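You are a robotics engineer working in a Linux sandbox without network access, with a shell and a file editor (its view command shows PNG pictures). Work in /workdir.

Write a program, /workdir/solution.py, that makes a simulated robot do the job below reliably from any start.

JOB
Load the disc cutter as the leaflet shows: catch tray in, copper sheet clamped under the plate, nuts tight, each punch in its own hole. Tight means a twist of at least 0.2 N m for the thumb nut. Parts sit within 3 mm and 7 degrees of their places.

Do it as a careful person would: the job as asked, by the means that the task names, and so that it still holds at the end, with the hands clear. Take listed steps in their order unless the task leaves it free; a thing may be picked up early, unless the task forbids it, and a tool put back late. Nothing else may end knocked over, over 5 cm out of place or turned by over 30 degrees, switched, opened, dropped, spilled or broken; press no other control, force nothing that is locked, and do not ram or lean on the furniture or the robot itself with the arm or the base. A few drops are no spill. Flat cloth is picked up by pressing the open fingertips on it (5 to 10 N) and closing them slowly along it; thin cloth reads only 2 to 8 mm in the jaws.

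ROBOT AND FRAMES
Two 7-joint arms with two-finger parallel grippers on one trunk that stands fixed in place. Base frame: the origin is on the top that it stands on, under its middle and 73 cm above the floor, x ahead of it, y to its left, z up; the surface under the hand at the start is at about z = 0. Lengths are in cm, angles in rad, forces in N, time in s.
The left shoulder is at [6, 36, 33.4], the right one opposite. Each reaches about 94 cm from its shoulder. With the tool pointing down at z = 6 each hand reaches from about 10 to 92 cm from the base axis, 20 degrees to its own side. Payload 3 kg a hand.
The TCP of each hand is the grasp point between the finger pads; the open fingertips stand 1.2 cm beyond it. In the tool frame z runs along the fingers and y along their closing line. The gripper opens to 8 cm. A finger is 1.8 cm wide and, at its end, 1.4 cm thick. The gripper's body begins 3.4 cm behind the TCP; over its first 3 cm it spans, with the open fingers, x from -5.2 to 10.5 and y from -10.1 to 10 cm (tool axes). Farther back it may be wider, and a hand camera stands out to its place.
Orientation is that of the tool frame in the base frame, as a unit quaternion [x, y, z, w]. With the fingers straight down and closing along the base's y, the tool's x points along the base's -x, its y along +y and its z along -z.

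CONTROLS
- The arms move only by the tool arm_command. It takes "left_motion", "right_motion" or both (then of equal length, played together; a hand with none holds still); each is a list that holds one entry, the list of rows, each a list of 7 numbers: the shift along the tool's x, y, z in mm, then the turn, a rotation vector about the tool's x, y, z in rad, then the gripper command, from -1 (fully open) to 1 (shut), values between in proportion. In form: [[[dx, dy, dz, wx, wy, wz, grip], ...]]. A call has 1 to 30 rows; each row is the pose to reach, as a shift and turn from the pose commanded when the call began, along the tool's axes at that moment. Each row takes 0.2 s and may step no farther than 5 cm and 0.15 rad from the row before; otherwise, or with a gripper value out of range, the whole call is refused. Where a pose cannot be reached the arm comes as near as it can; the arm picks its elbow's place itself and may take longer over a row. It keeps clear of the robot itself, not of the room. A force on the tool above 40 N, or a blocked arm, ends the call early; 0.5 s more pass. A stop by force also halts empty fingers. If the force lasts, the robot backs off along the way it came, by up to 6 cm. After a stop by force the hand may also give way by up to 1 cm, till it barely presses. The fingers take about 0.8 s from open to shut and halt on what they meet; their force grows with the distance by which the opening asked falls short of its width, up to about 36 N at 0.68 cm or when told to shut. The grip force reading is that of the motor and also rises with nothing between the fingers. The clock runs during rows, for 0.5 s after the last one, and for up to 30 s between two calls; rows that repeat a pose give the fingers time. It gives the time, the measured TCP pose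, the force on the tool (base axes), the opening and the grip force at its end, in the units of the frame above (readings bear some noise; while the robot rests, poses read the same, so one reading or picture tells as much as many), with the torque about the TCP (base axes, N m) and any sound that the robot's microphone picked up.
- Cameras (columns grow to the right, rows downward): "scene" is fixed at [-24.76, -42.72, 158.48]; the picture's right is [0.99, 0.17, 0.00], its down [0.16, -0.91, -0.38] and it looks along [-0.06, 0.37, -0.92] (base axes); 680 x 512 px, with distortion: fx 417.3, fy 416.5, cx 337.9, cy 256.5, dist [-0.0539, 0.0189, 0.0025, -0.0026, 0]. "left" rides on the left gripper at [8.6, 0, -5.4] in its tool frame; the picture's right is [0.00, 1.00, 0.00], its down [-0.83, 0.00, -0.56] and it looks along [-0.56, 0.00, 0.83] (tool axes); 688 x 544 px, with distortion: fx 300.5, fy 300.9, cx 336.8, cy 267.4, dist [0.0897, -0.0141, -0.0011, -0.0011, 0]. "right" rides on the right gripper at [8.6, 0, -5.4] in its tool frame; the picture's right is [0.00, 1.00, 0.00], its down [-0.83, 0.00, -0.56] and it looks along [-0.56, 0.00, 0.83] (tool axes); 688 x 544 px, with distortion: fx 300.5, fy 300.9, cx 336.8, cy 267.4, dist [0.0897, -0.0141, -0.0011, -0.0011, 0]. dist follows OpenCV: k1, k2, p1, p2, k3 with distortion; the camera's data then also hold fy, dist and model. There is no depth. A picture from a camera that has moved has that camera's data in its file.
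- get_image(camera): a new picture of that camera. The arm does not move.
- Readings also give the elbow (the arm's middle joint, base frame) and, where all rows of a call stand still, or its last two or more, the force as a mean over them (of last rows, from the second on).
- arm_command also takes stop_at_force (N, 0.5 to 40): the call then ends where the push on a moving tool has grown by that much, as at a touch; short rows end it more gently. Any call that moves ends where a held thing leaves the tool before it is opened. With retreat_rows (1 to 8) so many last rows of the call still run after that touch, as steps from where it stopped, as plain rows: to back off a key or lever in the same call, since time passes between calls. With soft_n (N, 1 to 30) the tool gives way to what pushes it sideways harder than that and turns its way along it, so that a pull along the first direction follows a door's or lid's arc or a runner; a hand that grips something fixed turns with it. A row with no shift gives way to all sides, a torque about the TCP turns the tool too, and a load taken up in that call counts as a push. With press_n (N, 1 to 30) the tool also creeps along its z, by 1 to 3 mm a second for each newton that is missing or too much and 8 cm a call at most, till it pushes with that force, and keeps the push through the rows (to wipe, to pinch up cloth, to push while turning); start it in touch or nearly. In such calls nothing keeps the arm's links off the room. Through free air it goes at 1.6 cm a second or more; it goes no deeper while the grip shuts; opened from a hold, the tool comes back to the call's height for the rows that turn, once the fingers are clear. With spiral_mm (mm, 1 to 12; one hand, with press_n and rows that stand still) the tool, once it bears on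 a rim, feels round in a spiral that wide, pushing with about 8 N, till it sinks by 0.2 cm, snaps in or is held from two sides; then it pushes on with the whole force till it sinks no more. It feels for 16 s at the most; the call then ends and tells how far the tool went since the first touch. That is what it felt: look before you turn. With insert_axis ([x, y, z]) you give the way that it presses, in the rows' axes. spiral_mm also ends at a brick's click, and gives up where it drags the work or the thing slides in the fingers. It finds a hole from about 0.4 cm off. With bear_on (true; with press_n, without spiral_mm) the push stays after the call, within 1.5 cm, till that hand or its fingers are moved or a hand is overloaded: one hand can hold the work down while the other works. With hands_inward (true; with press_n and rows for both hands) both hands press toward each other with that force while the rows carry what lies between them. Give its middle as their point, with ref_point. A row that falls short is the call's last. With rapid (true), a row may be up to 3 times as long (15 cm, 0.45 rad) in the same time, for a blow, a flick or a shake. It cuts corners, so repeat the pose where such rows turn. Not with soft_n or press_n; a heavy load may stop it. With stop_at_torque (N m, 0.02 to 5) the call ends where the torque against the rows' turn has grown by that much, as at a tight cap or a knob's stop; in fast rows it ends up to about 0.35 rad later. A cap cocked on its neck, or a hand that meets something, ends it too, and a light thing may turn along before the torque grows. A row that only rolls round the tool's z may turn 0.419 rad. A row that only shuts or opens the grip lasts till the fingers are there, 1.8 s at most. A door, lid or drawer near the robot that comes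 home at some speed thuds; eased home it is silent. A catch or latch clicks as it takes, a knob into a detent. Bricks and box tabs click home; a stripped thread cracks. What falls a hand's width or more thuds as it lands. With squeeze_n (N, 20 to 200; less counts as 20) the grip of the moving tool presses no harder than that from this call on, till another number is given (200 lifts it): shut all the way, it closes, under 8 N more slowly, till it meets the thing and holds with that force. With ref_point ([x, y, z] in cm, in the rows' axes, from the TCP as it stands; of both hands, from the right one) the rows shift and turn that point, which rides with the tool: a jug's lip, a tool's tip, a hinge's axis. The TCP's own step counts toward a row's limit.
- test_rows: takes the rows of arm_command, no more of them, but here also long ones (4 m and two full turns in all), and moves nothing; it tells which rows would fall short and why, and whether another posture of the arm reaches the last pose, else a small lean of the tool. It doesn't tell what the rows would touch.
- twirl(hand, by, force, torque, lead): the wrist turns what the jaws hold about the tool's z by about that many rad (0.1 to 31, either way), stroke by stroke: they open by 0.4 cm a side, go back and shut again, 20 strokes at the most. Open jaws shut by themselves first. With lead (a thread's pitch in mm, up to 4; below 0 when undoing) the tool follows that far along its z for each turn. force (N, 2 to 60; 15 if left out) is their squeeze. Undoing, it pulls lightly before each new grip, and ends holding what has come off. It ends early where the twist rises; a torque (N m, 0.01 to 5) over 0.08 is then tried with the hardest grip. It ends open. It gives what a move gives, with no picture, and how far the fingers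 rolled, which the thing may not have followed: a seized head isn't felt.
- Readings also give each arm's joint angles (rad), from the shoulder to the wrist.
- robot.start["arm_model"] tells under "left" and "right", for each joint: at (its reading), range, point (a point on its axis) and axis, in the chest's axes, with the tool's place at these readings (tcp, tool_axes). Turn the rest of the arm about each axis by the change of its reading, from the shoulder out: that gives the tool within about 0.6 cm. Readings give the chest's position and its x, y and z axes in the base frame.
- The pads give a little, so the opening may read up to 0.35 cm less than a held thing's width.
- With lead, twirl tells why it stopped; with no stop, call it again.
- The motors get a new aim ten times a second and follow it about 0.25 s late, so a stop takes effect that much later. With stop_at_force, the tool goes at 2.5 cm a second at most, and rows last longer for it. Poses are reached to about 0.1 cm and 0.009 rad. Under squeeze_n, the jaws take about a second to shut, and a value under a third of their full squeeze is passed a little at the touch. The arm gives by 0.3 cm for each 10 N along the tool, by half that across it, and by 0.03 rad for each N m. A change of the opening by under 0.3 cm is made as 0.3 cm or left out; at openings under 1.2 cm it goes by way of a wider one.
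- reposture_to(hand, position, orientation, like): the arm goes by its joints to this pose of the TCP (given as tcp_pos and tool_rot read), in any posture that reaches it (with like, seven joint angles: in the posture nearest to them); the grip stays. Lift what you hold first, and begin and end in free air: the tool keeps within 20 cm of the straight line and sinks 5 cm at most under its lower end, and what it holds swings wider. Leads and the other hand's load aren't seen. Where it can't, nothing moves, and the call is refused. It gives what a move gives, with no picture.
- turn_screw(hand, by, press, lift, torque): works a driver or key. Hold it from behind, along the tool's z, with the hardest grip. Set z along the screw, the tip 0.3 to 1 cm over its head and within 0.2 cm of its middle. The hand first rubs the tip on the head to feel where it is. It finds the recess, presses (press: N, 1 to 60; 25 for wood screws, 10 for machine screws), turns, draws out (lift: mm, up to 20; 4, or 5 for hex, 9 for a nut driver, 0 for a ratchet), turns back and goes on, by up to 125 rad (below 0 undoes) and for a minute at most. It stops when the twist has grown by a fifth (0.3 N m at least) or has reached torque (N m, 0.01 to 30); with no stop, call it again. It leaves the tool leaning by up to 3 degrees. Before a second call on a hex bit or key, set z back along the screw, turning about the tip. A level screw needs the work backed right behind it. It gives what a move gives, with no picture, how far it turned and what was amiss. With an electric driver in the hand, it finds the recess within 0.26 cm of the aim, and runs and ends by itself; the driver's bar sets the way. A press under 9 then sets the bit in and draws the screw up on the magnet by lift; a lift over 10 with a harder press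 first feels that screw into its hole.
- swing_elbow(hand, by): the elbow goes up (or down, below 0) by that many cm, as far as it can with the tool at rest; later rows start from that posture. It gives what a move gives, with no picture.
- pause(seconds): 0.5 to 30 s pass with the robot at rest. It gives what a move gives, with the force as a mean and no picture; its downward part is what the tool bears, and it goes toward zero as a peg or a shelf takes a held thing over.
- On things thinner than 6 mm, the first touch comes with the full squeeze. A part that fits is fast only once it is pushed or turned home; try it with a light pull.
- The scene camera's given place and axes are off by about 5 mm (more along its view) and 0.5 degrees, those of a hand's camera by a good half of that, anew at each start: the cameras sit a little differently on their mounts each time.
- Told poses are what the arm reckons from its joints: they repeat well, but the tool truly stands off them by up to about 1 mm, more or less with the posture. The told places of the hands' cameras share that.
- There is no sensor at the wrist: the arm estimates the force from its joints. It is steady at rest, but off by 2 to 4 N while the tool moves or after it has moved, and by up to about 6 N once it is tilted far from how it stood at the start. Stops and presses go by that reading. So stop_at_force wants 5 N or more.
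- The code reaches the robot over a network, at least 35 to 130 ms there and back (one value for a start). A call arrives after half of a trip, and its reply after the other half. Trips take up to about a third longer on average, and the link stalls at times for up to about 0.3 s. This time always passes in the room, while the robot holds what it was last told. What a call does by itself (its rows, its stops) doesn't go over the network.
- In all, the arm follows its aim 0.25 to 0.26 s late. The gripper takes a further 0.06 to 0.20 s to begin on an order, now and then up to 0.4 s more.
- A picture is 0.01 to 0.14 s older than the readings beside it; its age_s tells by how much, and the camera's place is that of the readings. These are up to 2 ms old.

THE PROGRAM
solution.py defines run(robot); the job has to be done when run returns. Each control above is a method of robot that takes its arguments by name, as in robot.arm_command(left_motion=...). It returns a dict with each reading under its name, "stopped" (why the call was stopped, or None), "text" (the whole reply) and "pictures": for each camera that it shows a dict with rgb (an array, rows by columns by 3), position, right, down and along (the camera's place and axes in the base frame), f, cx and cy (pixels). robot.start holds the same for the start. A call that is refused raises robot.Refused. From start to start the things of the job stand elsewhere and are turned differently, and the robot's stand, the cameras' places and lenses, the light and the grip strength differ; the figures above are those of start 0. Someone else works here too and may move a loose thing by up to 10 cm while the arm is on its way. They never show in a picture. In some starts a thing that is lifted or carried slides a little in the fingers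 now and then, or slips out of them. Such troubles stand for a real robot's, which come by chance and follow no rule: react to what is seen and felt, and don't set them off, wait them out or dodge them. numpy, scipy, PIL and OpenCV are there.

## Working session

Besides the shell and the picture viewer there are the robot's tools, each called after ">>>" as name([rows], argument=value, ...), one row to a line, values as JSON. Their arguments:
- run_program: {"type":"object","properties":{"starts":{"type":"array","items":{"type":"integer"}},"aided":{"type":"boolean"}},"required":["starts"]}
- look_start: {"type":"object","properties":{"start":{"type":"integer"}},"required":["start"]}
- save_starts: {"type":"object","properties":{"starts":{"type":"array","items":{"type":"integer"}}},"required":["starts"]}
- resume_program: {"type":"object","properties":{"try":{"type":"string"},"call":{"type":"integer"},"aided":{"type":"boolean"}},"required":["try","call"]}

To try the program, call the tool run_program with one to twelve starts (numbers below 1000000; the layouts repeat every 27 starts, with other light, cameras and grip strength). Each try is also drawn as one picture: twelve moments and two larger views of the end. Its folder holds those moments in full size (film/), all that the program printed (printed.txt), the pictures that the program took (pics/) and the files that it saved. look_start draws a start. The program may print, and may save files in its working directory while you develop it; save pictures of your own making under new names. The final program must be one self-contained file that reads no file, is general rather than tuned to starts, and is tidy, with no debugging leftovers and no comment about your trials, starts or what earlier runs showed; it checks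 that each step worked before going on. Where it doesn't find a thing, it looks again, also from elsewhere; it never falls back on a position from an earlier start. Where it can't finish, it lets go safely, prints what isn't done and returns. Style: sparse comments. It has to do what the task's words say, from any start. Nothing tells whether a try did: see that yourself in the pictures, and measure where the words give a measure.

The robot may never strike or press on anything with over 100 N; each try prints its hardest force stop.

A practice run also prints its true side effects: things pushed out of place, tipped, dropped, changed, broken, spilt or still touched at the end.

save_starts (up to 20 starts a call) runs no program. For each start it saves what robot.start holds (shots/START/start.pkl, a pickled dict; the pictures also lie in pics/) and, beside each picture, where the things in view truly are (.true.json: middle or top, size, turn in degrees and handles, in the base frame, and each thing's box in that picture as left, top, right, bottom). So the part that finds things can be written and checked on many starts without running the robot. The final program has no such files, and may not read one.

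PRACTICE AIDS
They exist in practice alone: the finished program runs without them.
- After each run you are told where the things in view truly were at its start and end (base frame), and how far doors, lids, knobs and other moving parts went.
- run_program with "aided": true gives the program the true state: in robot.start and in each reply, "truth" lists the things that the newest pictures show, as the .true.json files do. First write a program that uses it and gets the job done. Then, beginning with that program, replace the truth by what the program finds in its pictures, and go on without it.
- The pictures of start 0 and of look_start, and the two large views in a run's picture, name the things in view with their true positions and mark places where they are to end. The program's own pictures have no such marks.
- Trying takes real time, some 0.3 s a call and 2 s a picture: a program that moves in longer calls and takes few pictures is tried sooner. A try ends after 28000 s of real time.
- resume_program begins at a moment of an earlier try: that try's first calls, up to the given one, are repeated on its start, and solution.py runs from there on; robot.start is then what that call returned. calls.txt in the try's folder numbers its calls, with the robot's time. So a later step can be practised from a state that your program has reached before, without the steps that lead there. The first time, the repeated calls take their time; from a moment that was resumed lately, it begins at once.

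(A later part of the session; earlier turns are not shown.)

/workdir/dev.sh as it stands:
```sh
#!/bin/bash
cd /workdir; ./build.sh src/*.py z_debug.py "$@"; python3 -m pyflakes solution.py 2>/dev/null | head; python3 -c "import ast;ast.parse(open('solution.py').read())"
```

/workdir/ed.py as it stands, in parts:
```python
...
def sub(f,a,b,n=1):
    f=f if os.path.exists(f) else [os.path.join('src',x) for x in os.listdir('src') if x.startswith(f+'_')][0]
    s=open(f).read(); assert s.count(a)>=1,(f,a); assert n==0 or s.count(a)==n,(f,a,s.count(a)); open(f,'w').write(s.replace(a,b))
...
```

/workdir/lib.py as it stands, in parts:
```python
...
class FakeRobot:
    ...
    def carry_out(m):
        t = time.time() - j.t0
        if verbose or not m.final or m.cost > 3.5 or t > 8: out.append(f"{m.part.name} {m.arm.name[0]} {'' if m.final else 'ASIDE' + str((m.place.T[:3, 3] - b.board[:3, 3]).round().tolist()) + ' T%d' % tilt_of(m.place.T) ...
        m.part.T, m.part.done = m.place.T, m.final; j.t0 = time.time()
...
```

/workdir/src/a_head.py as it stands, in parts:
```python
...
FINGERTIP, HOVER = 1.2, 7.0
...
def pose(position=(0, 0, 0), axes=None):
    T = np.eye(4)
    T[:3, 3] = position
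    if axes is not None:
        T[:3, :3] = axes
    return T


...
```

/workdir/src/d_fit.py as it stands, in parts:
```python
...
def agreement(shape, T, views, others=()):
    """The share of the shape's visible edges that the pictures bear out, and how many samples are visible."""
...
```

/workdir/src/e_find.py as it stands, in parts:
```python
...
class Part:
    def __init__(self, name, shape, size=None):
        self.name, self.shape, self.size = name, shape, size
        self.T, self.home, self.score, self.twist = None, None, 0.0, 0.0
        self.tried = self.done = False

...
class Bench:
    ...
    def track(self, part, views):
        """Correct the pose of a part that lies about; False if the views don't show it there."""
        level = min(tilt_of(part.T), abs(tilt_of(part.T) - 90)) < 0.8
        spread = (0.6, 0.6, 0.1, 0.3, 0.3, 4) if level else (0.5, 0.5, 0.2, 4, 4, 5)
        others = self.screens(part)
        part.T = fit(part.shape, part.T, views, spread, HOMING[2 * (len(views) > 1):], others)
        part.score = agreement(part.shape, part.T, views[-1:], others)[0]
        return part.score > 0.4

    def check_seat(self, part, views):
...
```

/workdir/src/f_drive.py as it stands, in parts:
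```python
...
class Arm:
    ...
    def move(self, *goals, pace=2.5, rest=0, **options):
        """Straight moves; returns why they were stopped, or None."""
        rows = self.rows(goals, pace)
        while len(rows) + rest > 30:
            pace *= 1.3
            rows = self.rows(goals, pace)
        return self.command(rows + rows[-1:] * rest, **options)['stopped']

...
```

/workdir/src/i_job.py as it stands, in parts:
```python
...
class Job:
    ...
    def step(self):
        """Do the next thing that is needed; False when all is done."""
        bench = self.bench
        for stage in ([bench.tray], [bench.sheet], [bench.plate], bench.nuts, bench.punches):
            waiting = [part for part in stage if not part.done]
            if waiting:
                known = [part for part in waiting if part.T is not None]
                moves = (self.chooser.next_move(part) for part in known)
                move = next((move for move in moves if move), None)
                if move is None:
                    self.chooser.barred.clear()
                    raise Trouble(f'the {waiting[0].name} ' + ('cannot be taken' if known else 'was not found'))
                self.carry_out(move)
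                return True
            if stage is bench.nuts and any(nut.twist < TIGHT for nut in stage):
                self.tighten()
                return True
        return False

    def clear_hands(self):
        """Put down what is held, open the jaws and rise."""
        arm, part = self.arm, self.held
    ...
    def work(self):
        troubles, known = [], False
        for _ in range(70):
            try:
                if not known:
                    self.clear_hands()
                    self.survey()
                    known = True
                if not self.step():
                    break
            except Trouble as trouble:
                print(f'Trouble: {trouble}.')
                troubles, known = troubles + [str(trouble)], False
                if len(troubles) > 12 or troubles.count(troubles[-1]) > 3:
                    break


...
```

```bash
cd /workdir && cat z_debug.py lib.py ed.py mkexp.py mkstate.py tdry.py; cat x5.py; sed -n 110,130p src/e_find.py
```

```text
import pickle, time, traceback
D = dict(n=0, truth=[], views=[], t0=time.process_time())
SIZES = {'ten': 1.0, 'twelve': 1.2, 'fourteen': 1.4, 'sixteen': 1.6, 'nineteen': 1.9, 'twenty-two': 2.2}
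def shape_of(t):
    n = t['name']
    return PUNCHES[SIZES[n.split()[0]]] if 'punch' in n else {'catch tray': TRAY, 'copper sheet': SHEET, 'guide plate': PLATE, 'thumb nut': NUT, 'disc cutter base': CUTTER}.get(n)
def say(*a):
    with open('log.txt', 'a') as f: print(f"[{D['n']} {D.get('t', 0):.0f}s cpu{time.process_time() - D['t0']:.0f}]", *a, file=f)
def r2(v, n=2): return np.round(np.asarray(v, float), n).tolist()
def err(p):
    if p.T is None: return f'{p.name}: none'
    ts = [t for t in D['truth'] if shape_of(t) is p.shape]
    s = f'{p.name} at{r2(p.middle - D["job"].bench.board[:3, 3], 1)} tilt {tilt_of(p.T):.0f} s{p.score:.2f}'
    if not ts: return s
    t = min(ts, key=lambda t: np.linalg.norm(p.middle - t['centre']))
    s += f' ERR{r2(p.middle - t["centre"])} truetilt {t["tilt"]}'
    if p.shape in (TRAY, PLATE, SHEET, CUTTER): s += f' dyaw {(heading(p.T) - t["yaw"]) % 180 - 90:.1f}'
    return s
_call = Link.call
def call(self, name, **kw):
    D['n'] += 1
    try: r = getattr(self.robot, name)(**kw)
    except self.robot.Refused as e:
        say('REFUSED', name, str(e)[:150]); raise
    if 'truth' in r and name == 'get_image': D['truth'] = r['truth']
    if 'time_s' in r: D['t'] = r['time_s']
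    if r.get('stopped') or name == 'twirl' or 'spiral_mm' in kw or 'sound' in r.get('text', ''):
        a = D['job'].arm.name
        say('  stop', name, {k: v for k, v in kw.items() if k in ('stop_at_force', 'torque', 'press_n')}, '|', (r['stopped'] or '').split(';')[0].replace('the force on the tool changed by as much as was asked', 'touch').replace('stopped in ', '')[:90], '| tcp', r2(np.array(r[a + '_tcp_pos']) - D['job'].bench.board[:3, 3]) if D['job'].bench.board is not None else '', 'F', r[a + '_contact_force'], 'w', r[a + '_width'],
            [l[:150] for l in r['text'].splitlines() if not l.startswith(('left_', 'right_', 'chest', 'time_s', 'stopped', 'left joints', 'right joints'))][:3])
    if name == 'test_rows' and 'fall short' in r['text']: say('  test_rows', r['text'][:200])
    class Fake:
        def __getattr__(s, n): return lambda **k: r
    real, self.robot = self.robot, Fake()
    try: return _call(self, name, **kw)
    finally: self.robot = real
Link.call = call
_look = Arm.look
def look(self):
    v = _look(self); v.n = D['n']; j = D['job']; b = j.bench
    D['views'].append(dict(n=D['n'], hand=self.name, tool=v.tool, width=v.width, mount=self.lens.mount.copy(), white=self.lens.white, truth=D['truth'], tag=traceback.extract_stack()[-2].name,
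        held=j.held and b.parts.index(j.held), grip=j.held and j.grip.tool, joints=(j.left.joints, j.right.joints),
        state=dict(board=b.board, leaflet=b.leaflet, cutter=b.cutter.T, cloth=[(c.T, c.half) for c in b.cloth], parts=[(p.T, p.done) for p in b.parts])))
    return v
Arm.look = look
def wrap(cls, name, after, before=None):
    f = getattr(cls, name)
    def g(self, *a, **k):
        if before: before(self, *a, **k)
        r = f(self, *a, **k); after(self, r, *a, **k); return r
    setattr(cls, name, g)
def after_survey(j, r):
    b = j.bench; say('SURVEY', err(b.cutter), 'leaflet', None if b.leaflet is None else r2((inverse(b.board) @ b.leaflet)[:2, 3], 1))
    seen = {}
    for v in D['views'][-30:]:
        for t in v['truth']:
            if shape_of(t): seen[(t['name'], tuple(np.round(np.array(t['centre']) / 2)) if 'nut' in t['name'] else 0)] = t
    keep, D['truth'] = D['truth'], list(seen.values())
    for p in b.parts:
        if not p.done: say('   ', err(p))
    D['truth'] = keep
wrap(Job, 'survey', after_survey)
def lean_of(T): return f'yaw {math.degrees(math.atan2(-T[1, 0], -T[0, 0])):.0f} lean {math.degrees(math.asin(np.clip(T[2, 0], -1, 1))):.0f}'
wrap(Job, 'carry_out', lambda j, r, m: say('  ->', 'DONE' if m.part.done else 'not done', err(m.part)),
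     lambda j, m: say('MOVE', m.part.name, m.arm.name, 'final' if m.final else 'aside' + str(r2(m.place.T[:3, 3] - j.bench.board[:3, 3], 1)), f'cost {m.grip.cost:.1f}+{m.pick.cost:.1f}+{m.place.cost:.1f}', 'pick', lean_of(m.pick.T @ m.grip.tool), 'RELAY' * bool(m.grip.relay) + 'ASKEW' * m.grip.askew, 'place', lean_of(m.place.T @ (m.grip.relay or m.grip).tool), 'grip', r2(m.grip.approach[:3, 3])))
wrap(Bench, 'track', lambda b, r, p, v: say('  track', err(p)))
wrap(Bench, 'check_seat', lambda b, r, p, v: say('  seat', r, err(p), 'rel', r2((inverse(b.cutter.T) @ p.T)[:3, 3])))
def before_sight(j, final): D['g'] = j.grip.tool
def after_sight(j, r, final):
    p = j.held; d = inverse(j.grip.tool) @ D['g']
    say('  sight', err(p), 'change', r2((inverse(j.grip.tool) @ pose(p.shape.middle) - inverse(D['g']) @ pose(p.shape.middle))[:3, 3]), f'{math.degrees(rotvec(d[:3, :3])[1]):.1f}', 'w', j.arm.width, '| cutter', err(j.bench.cutter).split('ERR')[-1] if final else '')
wrap(Job, 'sight', after_sight, before_sight)
wrap(Job, 'lower', lambda j, r, g, f: say('  lower', r, 'short', r2(j.arm.tool[:3, 3] - (g @ j.grip.tool)[:3, 3]), 'F', r2(j.arm.read('contact_force'), 1)))
wrap(Planner, 'travel', lambda p, r, g: r or say('  NO WAY', p.arm.name, r2(p.arm.joints), r2(g)))
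_init = Job.__init__
def init(self, robot):
    D['job'] = self; _init(self, robot)
Job.__init__ = init
_tinit = Trouble.__init__
def tinit(self, *a): say('TROUBLE', *a); Exception.__init__(self, *a)
Trouble.__init__ = tinit
_run = run
def run(robot):
    try: _run(robot)
    finally:
        pickle.dump(dict(views=D['views'], start={k: v for k, v in robot.start.items() if k not in ('pictures',)}), open('views.pkl', 'wb')); say('END'); print(D['n'], 'calls', len(D['views']), 'pictures', D.get('t'), 's, cpu', round(time.process_time() - D['t0']))
import glob, pickle, sys, time
for f in sorted(glob.glob('/workdir/src/[a-z]_*.py')): exec(compile(open(f).read(), f, 'exec'))
def data(s):
    d = pickle.load(open(sorted(glob.glob(f'/workdir/runs/*_start{s}/data.pkl'))[-1], 'rb'))
    mounts = {h: Lens() for h in HANDS}
    vs = []
    for k in d['shots']:
        v = View(k['picture'], mounts[k['hand']], k['tool'], k['width']); v.tag, v.hand = k['tag'], k['hand']; vs.append(v)
    return vs, d['truth']
def sheet_of(ims, cols, sc=1.0, f='/workdir/v.png'):
    ims = [cv2.resize(i, None, fx=sc, fy=sc, interpolation=cv2.INTER_AREA if sc < 1 else cv2.INTER_CUBIC) for i in ims]
    ims = [np.dstack([i] * 3) if i.ndim == 2 else i for i in ims]
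    while len(ims) % cols: ims.append(np.zeros_like(ims[0]))
    cv2.imwrite(f, np.vstack([np.hstack(ims[i:i + cols]) for i in range(0, len(ims), cols)])[:, :, ::-1])
def crop(v, P, size=200, sc=2, marks=None):
    u = v.project(np.array(P, float)); M = np.array([[-sc, 0, size / 2 + sc * u[0]], [0, -sc, size / 2 + sc * u[1]]])
    im = cv2.warpAffine(v.rgb, M, (size, size), flags=cv2.INTER_CUBIC)
    if marks is not None:
        for p in v.project(marks) @ M[:, :2].T + M[:, 2]: cv2.circle(im, tuple(np.clip(p, -9, 9999).round().astype(int).tolist()), 1, (0, 255, 255), -1)
    return im
def phys(run, f='phys.pkl'):
    d = pickle.load(open(glob.glob(f'/workdir/runs/{run}*/{f}')[0], 'rb'))
    mounts = {h: Lens() for h in HANDS}; vs = []
    for k in d['shots']:
        v = View(k['picture'], mounts[k['hand']], k['tool'], k['width']); v.tag, v.hand, v.truth = k['tag'], k['hand'], k.get('truth'); vs.append(v)
    return vs
def lab(im, t):
    im = np.ascontiguousarray(im); cv2.putText(im, t, (5, 20), 0, 0.7, (0, 255, 255), 2); return im

def ortho(v, C, x0, x1, y0, y1, z, ppc, img=None):
    xs = np.arange(x1, x0, -1 / ppc); ys = np.arange(y1, y0, -1 / ppc)
    P = np.stack([*np.meshgrid(xs, ys, indexing='ij'), np.full((len(xs), len(ys)), z)], -1)
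    uv = v.project(apply(C, P)).astype(np.float32)
    return cv2.remap(v.rgb if img is None else img, uv, None, cv2.INTER_CUBIC)
def get(tr, n): return [t for t in tr if n in t['name']]
def cutter_of(tr): return pose(np.array(get(tr, 'cutter base')[0]['centre']) * [1, 1, 0])
def calibrated(s):
    vs, tr = data(s); C = cutter_of(tr)
    for h in HANDS:
        hv = [v for v in vs if v.hand == h and v.tag in ('die', 'survey')]
        if hv: fit(CUTTER, C, hv, (1, 1, .01, .05, .05, 3), (12, 8, 5, 3, 2, 2), lens=hv[0].lens)
    return vs, tr, C
SIZES = {'ten': 1.0, 'twelve': 1.2, 'fourteen': 1.4, 'sixteen': 1.6, 'nineteen': 1.9, 'twenty-two': 2.2}
def shape_of(t):
    n = t['name']
    return PUNCHES[SIZES[n.split()[0]]] if 'punch' in n else {'catch tray': TRAY, 'copper sheet': SHEET, 'guide plate': PLATE, 'thumb nut': NUT}.get(n)
def rough(t):
    sh = shape_of(t); return pose(t['centre'], turn(Z, t['yaw'] + 90)) @ pose(-sh.middle)
def overlay(v, sh, T, size=400, sc=2, others=()):
    e, o = sh.edges(T, v, others); return crop(v, apply(T, sh.middle), size, sc, apply(T, e[:, 0]))
def trunk_solids():
    t = [rod(pose(), 5, 0, 7.5), rod(pose((-4, 0, 0)), 3, 0, 110)]
    for y in (36, -36): T = pose((6, y, 0)); t += [rod(T, 8, 0, 28), Solid(T, (-16, -9.5, 0), (3.5, 9.5, 5))]
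    return t
def compare(bench, tr, quiet=True):
    out = []
    for p in bench.parts:
        ts = [t for t in tr if shape_of(t) is p.shape]
        if p.T is None: out.append(f'MISSING {p.name}'); continue
        if not ts: continue
        t = min(ts, key=lambda t: np.linalg.norm(p.middle - t['centre'])); e = p.middle - t['centre']
        dt = tilt_of(p.T) - t['tilt']; dy = 0
        if p.shape in (TRAY, PLATE, SHEET): dy = (heading(p.T) - t['yaw'] - 90 + 180) % 360 - 180
        if p.shape is SHEET: dy = (dy + 90) % 180 - 90
        bad = np.linalg.norm(e) > 0.3 or abs(dt) > 4 or abs(dy) > 2
        if bad or not quiet: out.append(f"{'BAD ' if bad else ''}{p.name} e{e.round(2).tolist()} tilt {tilt_of(p.T):.0f}/{t['tilt']} dy {dy:.1f} s{getattr(p, 'score', 0):.2f}")
        elif p.size and t['tilt'] > 45: out.append(f'{p.name} top->{p.T[:2, 2].round(1).tolist()} at x{(p.middle - bench.board[:3, 3])[0]:.0f}')
    return out
class FakeRobot:
    class Refused(Exception): pass
    def __init__(s): s.start = pickle.load(open('/workdir/shots/13/start.pkl', 'rb'))
def job_from(state):
    j = Job(FakeRobot()); b = j.bench
    b.board, b.leaflet, b.cutter.T = state['board'], state['leaflet'], state['cutter']; b.cloth = [Solid(T, -h, h) for T, h in state['cloth']]
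    for p, (T, d) in zip(b.parts, state['parts']): p.T, p.done = T, d
    b.sheet.home = b.sheet.T
    return j
def lean_of(T): return f'y{math.degrees(math.atan2(-T[1, 0], -T[0, 0])):.0f} l{math.degrees(math.asin(np.clip(T[2, 0], -1, 1))):.0f}'
def dry(j, verbose=True):
    b = j.bench; out = []
    def carry_out(m):
        t = time.time() - j.t0
        if verbose or not m.final or m.cost > 3.5 or t > 8: out.append(f"{m.part.name} {m.arm.name[0]} {'' if m.final else 'ASIDE' + str((m.place.T[:3, 3] - b.board[:3, 3]).round().tolist()) + ' T%d' % tilt_of(m.place.T)} {'RELAY ' + lean_of(m.grip.relay.tool) + str(m.grip.relay.tool[2, 3]) + ('' if j.chooser.meeting(m.arm, m.part, m.grip, m.grip.relay) else ' NOMEET') if m.grip.relay else ''}{'ASKEW' * m.grip.askew} g{m.grip.approach[:3, 3].round(1).tolist()} c{m.grip.cost:.1f}+{m.pick.cost:.1f}+{m.place.cost:.1f} {lean_of(m.pick.T @ m.grip.tool)}>{lean_of(m.place.T @ (m.grip.relay or m.grip).tool)} {t:.0f}s")
        m.part.T, m.part.done = m.place.T, m.final; j.t0 = time.time()
    j.carry_out = carry_out; [setattr(n, 'twist', 1) for n in b.nuts]; j.t0 = time.time()
    try:
        for _ in range(30):
            if not j.step(): break
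        else: out.append('LOOP')
    except Trouble as e: out.append(f'TROUBLE {e} {time.time() - j.t0:.0f}s')
    return out
def why(j, part, n=6, grips=None):
    b = j.bench; rows = []
    loose = [o for o in b.parts if o is not part and o.T is not None and not o.done]
    for g in grips or grips_for(part):
        for T in likenesses(part, part.T):
            tools = np.array([T @ g.approach @ pose(-k * Z) for k in (HOVER, 3, 0)])
            if tools[0, 2, 2] > -0.15: continue
            body, fing = carried(tools, HAND_BODY).reshape(-1, 3), carried(tools, finger_points(g.opening)).reshape(-1, 3)
            th = b.things(part, *loose)
            c = dict(tb=gap(body, th) - .3, tf=gap(fing, th) - .12, sb=gap(body, b.supports()) - .3, sf=gap(fing, b.supports()) - .1, rb=gap(body, b.room()) - .3, rf=gap(fing, b.room()) - .4, trunk=min(gap(body, b.trunk), gap(fing, b.trunk)) - .7)
            for o in loose: c[o.name] = float(room_beside(tools, g.opening, o.solids()).min())
            rows.append((min(v for k, v in c.items() if ' ' not in k), c, g, tools))
    rows.sort(key=lambda r: -r[0])
    for m, c, g, tools in rows[:n]:
        w = [round(float(Planner(a, a.other, REST, b, [part] + loose).postures(tools[None])[1][0]), 1) for a in (j.left, j.right)]
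        print('   ', lean_of(tools[0]), 'grip', g.tool[:3, 3].round(2), (inverse(g.tool) @ g.approach)[1, 2:].round(2), {k: round(float(v), 2) for k, v in c.items() if v < 0.3}, 'ik L/R', w)
def run_views(run):
    """Views of a dev run, each with .m (meta); lenses as they were at the end."""
    import json
    from PIL import Image
    d = glob.glob(f'/workdir/runs/{run}')[0]; P = pickle.load(open(d + '/views.pkl', 'rb')); lenses = {h: Lens() for h in HANDS}; out = {}
    for m in P['views']: lenses[m['hand']].mount, lenses[m['hand']].white = m['mount'], m['white']
    files = sorted((f for f in glob.glob(d + '/pics/*.png') if not f.split('/')[-1].startswith('000')), key=lambda f: int(f.split('/')[-1].split('_')[0]))[-len(P['views']):]
    class Lazy(dict):
        def __missing__(s, n):
            m = s.meta[n]; f = files[list(s.meta).index(n)][:-4]; assert m['hand'] in f
            pic = json.load(open(f + '.json')); pic['rgb'] = np.array(Image.open(f + '.png').convert('RGB'))
            v = View(pic, lenses[m['hand']], m['tool'], m['width']); v.m, v.n = m, n; s[n] = v; return v
    out = Lazy(); out.meta = {m['n']: m for m in P['views']}; out.start = P['start']; out.lenses = lenses
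    return out
def job_at(V, n):
    FakeRobot.__init__ = lambda s: setattr(s, 'start', dict(V.start))
    m = V.meta[n]; j = job_from(m['state'])
    for a, q in zip((j.left, j.right), m['joints']):
        j.link.reading[a.name + '_joint angles'] = q; T = a.chain.forward(np.array(q)[None])[0][0]
        j.link.reading[a.name + '_tcp_pos'], j.link.reading[a.name + '_tool_rot'] = T[:3, 3], Rotation.from_matrix(T[:3, :3]).as_quat()
        a.lens = V.lenses[a.name]
    return j
import os; os.chdir('/workdir')
def sub(f,a,b,n=1):
    f=f if os.path.exists(f) else [os.path.join('src',x) for x in os.listdir('src') if x.startswith(f+'_')][0]
    s=open(f).read(); assert s.count(a)>=1,(f,a); assert n==0 or s.count(a)==n,(f,a,s.count(a)); open(f,'w').write(s.replace(a,b))
def between(f,a,b,new):
    f=f if os.path.exists(f) else [os.path.join('src',x) for x in os.listdir('src') if x.startswith(f+'_')][0]
    s=open(f).read(); assert s.count(a)==1,(f,a,s.count(a)); i=s.index(a); k=s.index(b,i+1) if b else len(s); open(f,'w').write(s[:i]+new+s[k:])
# mkexp.py START_OR_PKL expfile -> solution.py with a known bench
import sys,pickle,glob
src=''.join(open(f).read() for f in sorted(glob.glob('src/*.py')))+open('z_debug.py').read()
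a=sys.argv[1]; st=pickle.load(open(a if a.endswith('pkl') else f'bench{a}.pkl','rb'))
def plain(v):
    import numpy as np
    if isinstance(v,np.ndarray): return v.tolist()
    if isinstance(v,(list,tuple)): return [plain(x) for x in v]
    if isinstance(v,dict): return {k:plain(x) for k,x in v.items()}
    return bool(v) if isinstance(v,np.bool_) else v
src+=f'''
STATE = {plain(st)!r}
def known_job(robot):
    j = Job(robot); b = j.bench; A = lambda v: None if v is None else np.array(v)
    b.board, b.leaflet, b.cutter.T = A(STATE['board']), A(STATE['leaflet']), A(STATE['cutter']); b.cloth = [Solid(A(T), -A(h), A(h)) for T, h in STATE['cloth']]
    for p, (T, d) in zip(b.parts, STATE['parts']): p.T, p.done = A(T), d
    b.sheet.home = b.sheet.T
    for arm, (mount, white) in zip((j.left, j.right), STATE.get('lenses', ())): arm.lens.mount, arm.lens.white = A(mount), A(white)
    return j
def tell(j, tag, name=None):
    a = j.arm; r = j.link.reading
    print(tag, 'tcp', r2(a.tool[:3, 3] - j.bench.board[:3, 3]), 'F', r2(a.read('contact_force'), 1), 'w', a.width, 'ff', a.read('finger_force'), (r['stopped'] or '')[:60])
    if name:
        a.look()
        for t in D['truth']:
            if name in t['name']: print('    ', t['name'], r2(np.array(t['centre']) - j.bench.board[:3, 3]), t['yaw'], t['tilt'])
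'''+open(sys.argv[2]).read()
open('solution.py','w').write(src)
# mkstate.py RUN N [done indices] -> state.pkl
import sys,pickle,glob
P=pickle.load(open(glob.glob(f'runs/{sys.argv[1]}')[0]+'/views.pkl','rb')); ms={m['n']:m for m in P['views']}
st=dict(ms[int(sys.argv[2])]['state']); L={m['hand']:(m['mount'],m['white']) for m in P['views']}; old=pickle.load(open('state.pkl','rb'))['lenses']; st['lenses']=[L.get('left',old[0]),L.get('right',old[1])]
st['parts']=[(T,d or str(i) in sys.argv[3:]) for i,(T,d) in enumerate(st['parts'])]; print([int(d) for _,d in st['parts']])
pickle.dump(st,open('state.pkl','wb'))
exec(open('lib.py').read())
v=sys.argv[1]=='v'
for s in map(int,sys.argv[1+v:]):
    t=time.time(); out=dry(job_from(pickle.load(open(f'bench{s}.pkl','rb'))),v); print(s,f'{time.time()-t:.0f}s',*out,sep='\n    ',flush=True)
def _run(robot):
    j = known_job(robot)
    for n in j.bench.nuts: n.twist = TIGHT
    try:
        while j.step(): pass
    except Trouble as e:
        print('trouble', e); j.work()
    j.clear_hands(); j.park(j.arm); print(j.undone())
        seen = (view.shows(pixels) & ~hidden(points, view.eye, others)) * ramp(side_on, 0.25, 0.6)
        dark = np.max([sample(view.tint('black'), pixels + shift) for shift in ((3, 0), (-3, 0), (0, 3), (0, -3))], 0)
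        total, count = total + (dark * seen).mean(), count + seen.mean()
    return total / count


def number_seen(size, T, views, others=()):
    """Evidence that a punch's white number is at its top (above 0) or at its other end (below 0)."""
    ticks = np.linspace(-0.7, 0.7, 35) * size
    face = np.stack(np.meshgrid(ticks, ticks, 0), -1)[:, :, 0]
    inner = np.linalg.norm(face, axis=2) < 0.3 * size
    evidence, weight = 0.0, 0.5
    for view in views:
        for sign, z in ((1, PUNCH_LENGTH), (-1, 0)):
            points = apply(T, face + z * Z)
            sight = view.eye - apply(T, z * Z)
            height = sign * T[:3, 2] @ sight / (sight @ sight) * size * view.focal[0]
            pixels = view.project(points)
            if height > 6 and view.shows(pixels[inner]).all():
                seen = ~hidden(points[inner], view.eye, others)
                bright = np.log(sample(view.balanced, pixels).mean(2) + 0.08)
```

```bash
cd /workdir && python3 - <<'EOF'
from ed import *
sub('e','''        part.score = agreement(part.shape, part.T, views[-1:], others)[0]
        return part.score > 0.4
''','''        part.score = agreement(part.shape, part.T, views[-1:], others)[0]
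        return part.score > 0.4 / len(views)
''')
sub('e','''        self.T, self.home, self.score, self.twist = None, None, 0.0, 0.0
''','''        self.T, self.home, self.score, self.twist, self.failures = None, None, 0.0, 0.0, 0
''')
sub('i','''                known = [part for part in waiting if part.T is not None]
''','''                known = sorted((part for part in waiting if part.T is not None), key=lambda part: part.failures // 3)
''')
sub('i','''                self.carry_out(move)
                return True
''','''                try:
                    self.carry_out(move)
                except Trouble:
                    move.part.failures += 1
                    if move.part.failures > 1:
                        self.chooser.barred.append((move.arm, move.pick.T @ move.grip.approach @ pose(-HOVER * Z)))
                    raise
                return True
''')
sub('i','''        for _ in range(70):''','''        for _ in range(90):''')
sub('i','''                if len(troubles) > 12 or troubles.count(troubles[-1]) > 3:''','''                if len(troubles) > 16 or troubles.count(troubles[-1]) > 4:''')
EOF
./dev.sh; nproc; (python3 tdry.py 0 1 4 5 > o1.txt 2>&1 &) ; (python3 tdry.py 10 11 21 25 29 44 > o2.txt 2>&1 &)
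```

```text
2
```

>>> run_program(starts=[13,7,1], aided=true)

```text
start 13: the program ran to its end; ended at 1228 s after 531 calls; force stops 0; side effects: none; picture: runs/024_start13/film.png
truly, at the start (base frame, cm): catch tray middle [25.3, -11.4, 1.8], turned -90.0 degrees; copper sheet middle [24.0, 29.1, 2.2], turned -90.0 degrees; guide plate middle [39.1, 9.1, 2.3], turned -90.0 degrees; ten millimetre punch middle [38.6, 29.1, 3.5], turned -90.0 degrees; twelve millimetre punch middle [38.6, -6.3, 3.5], turned -90.0 degrees; fourteen millimetre punch middle [33.0, -18.3, 3.5], turned 148.0 degrees; sixteen millimetre punch middle [34.1, 44.4, 2.6], turned 154.0 degrees; nineteen millimetre punch middle [52.6, -19.6, 2.6], turned 51.0 degrees; twenty-two millimetre punch middle [50.9, 33.4, 2.6], turned 60.0 degrees; thumb nut middle [34.6, 35.6, 1.7], turned 77.0 degrees; thumb nut middle [53.3, 40.6, 0.8], turned -29.0 degrees; leaflet middle [54.5, 6.8, 13.3], turned -91.0 degrees; disc cutter base middle [28.6, 9.1, 4.5], turned -90.0 degrees; green work board middle [30.6, 9.1, 1.2], turned -90.0 degrees
truly, at the end (base frame, cm): catch tray middle [27.3, 9.1, 2.2], turned -90.0 degrees; copper sheet middle [28.7, 9.2, 5.2], turned 90.0 degrees; guide plate middle [28.7, 9.1, 5.8], turned -90.0 degrees; ten millimetre punch middle [28.7, 15.0, 7.8], turned -120.0 degrees; twelve millimetre punch middle [28.7, 13.2, 7.8], turned -135.0 degrees; fourteen millimetre punch middle [28.7, 11.2, 7.8], turned -180.0 degrees; sixteen millimetre punch middle [28.7, 9.0, 7.8], turned -149.0 degrees; nineteen millimetre punch middle [28.7, 6.5, 7.8], turned 50.0 degrees; twenty-two millimetre punch middle [28.7, 3.8, 7.8], turned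 -122.0 degrees; thumb nut middle [28.6, 17.7, 7.2], turned -134.0 degrees; thumb nut middle [28.6, 0.5, 7.2], turned -138.0 degrees
Trouble: a part slipped out of the fingers.
Trouble: a part slipped out of the fingers.
The disc cutter is loaded.
531 calls 122 pictures 1227.9 s, cpu 58

start 7: the program ran to its end; ended at 1282 s after 562 calls; force stops 0; side effects: none; picture: runs/024_start7/film.png
truly, at the start (base frame, cm): catch tray middle [27.2, -7.4, 1.8], turned -180.0 degrees; copper sheet middle [29.0, 34.1, 2.2], turned -90.0 degrees; guide plate middle [44.1, 14.1, 2.3], turned -90.0 degrees; ten millimetre punch middle [43.6, 34.1, 3.5], turned -90.0 degrees; twelve millimetre punch middle [43.6, -1.3, 3.5], turned -90.0 degrees; fourteen millimetre punch middle [20.7, 2.3, 0.7], turned 90.0 degrees; sixteen millimetre punch middle [19.5, 30.6, 2.6], turned -13.0 degrees; twenty-two millimetre punch middle [25.6, 15.7, 3.5], turned 125.0 degrees; thumb nut middle [48.6, 40.3, 0.9], turned -80.0 degrees; thumb nut middle [18.9, 20.6, 0.8], turned -98.0 degrees; leaflet middle [61.3, 13.5, 13.3], turned -88.0 degrees; disc cutter base middle [33.6, 14.1, 4.5], turned -90.0 degrees; green work board middle [35.6, 14.1, 1.2], turned -90.0 degrees
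truly, at the end (base frame, cm): catch tray middle [32.1, 14.0, 2.2], turned -90.0 degrees; copper sheet middle [33.6, 14.0, 5.2], turned -90.0 degrees; guide plate middle [33.5, 14.0, 5.8], turned -90.0 degrees; ten millimetre punch middle [33.5, 20.0, 7.8], turned -135.0 degrees; twelve millimetre punch middle [33.5, 18.1, 7.8], turned -90.0 degrees; fourteen millimetre punch middle [33.5, 16.2, 7.8], turned 150.0 degrees; sixteen millimetre punch middle [33.5, 13.9, 7.8], turned -89.0 degrees; nineteen millimetre punch middle [33.5, 11.5, 7.8], turned -53.0 degrees; twenty-two millimetre punch middle [33.6, 8.7, 7.8], turned 125.0 degrees; thumb nut middle [33.5, 22.7, 7.2], turned -122.0 degrees; thumb nut middle [33.5, 5.5, 7.2], turned 167.0 degrees
Trouble: the 14 mm punch could not be set down where it should go.
The disc cutter is loaded.
562 calls 124 pictures 1281.6 s, cpu 61

start 1: the program ran to its end; ended at 2642 s after 1522 calls; force stops 2, the hardest at 44 N; side effects: none; picture: runs/024_start1/film.png
truly, at the start (base frame, cm): catch tray middle [25.4, -16.1, 1.8], turned -86.0 degrees; copper sheet middle [29.0, 29.1, 2.2], turned -90.0 degrees; guide plate middle [44.1, 9.1, 2.3], turned -90.0 degrees; ten millimetre punch middle [43.6, 29.1, 3.5], turned -90.0 degrees; sixteen millimetre punch middle [20.8, 26.2, 0.8], turned 87.0 degrees; nineteen millimetre punch middle [26.6, 4.6, 3.5], turned 40.0 degrees; twenty-two millimetre punch middle [19.9, 33.2, 1.1], turned -89.0 degrees; thumb nut middle [60.2, 38.5, 0.8], turned -65.0 degrees; thumb nut middle [38.6, 28.1, 1.7], turned 78.0 degrees; leaflet middle [61.3, 8.6, 13.3], turned -93.0 degrees; disc cutter base middle [33.6, 9.1, 4.5], turned -90.0 degrees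; green work board middle [35.6, 9.1, 1.2], turned -90.0 degrees; blue cloth middle [45.1, -36.9, 1.6], its own corners [[49.8, -46.9, 0.5], [44.6, -37.2, 0.1], [36.0, -25.8, 0.1], [51.8, -38.8, 0.1]], 26% lying open
truly, at the end (base frame, cm): catch tray middle [32.0, 9.1, 2.2], turned -90.0 degrees; copper sheet middle [37.7, 8.8, 5.2], turned -123.0 degrees; guide plate middle [33.5, 9.0, 5.8], turned -90.0 degrees; ten millimetre punch middle [33.5, 14.9, 5.5], turned -120.0 degrees; twelve millimetre punch middle [33.5, 13.2, 4.3], turned -91.0 degrees; fourteen millimetre punch middle [33.5, 11.1, 4.3], turned 129.0 degrees; sixteen millimetre punch middle [33.5, 9.0, 7.6], turned -165.0 degrees; nineteen millimetre punch middle [33.4, 6.4, 7.8], turned 29.0 degrees; twenty-two millimetre punch middle [33.4, 3.7, 7.8], turned 165.0 degrees; thumb nut middle [33.5, 0.4, 7.2], turned -143.0 degrees; thumb nut middle [33.5, 17.6, 7.1], turned 60.0 degrees
Trouble: a part slipped out of the fingers.
Trouble: the 10 mm punch is not properly in its place.
Trouble: the 12 mm punch could not be set down where it should go.
Trouble: the 12 mm punch could not be set down where it should go.
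Trouble: the 12 mm punch could not be set down where it should go.
Trouble: the 14 mm punch is not properly in its place.
Trouble: the 12 mm punch is not properly in its place.
Trouble: the 10 mm punch was not found.
Trouble: the 10 mm punch was not found.
Trouble: the 10 mm punch was not found.
Trouble: the 10 mm punch was not found.
Trouble: the 10 mm punch was not found.
Not done: 10 mm punch not in place, 12 mm punch not in place, 14 mm punch not in place.
1522 calls 397 pictures 2641.9 s, cpu 202
```

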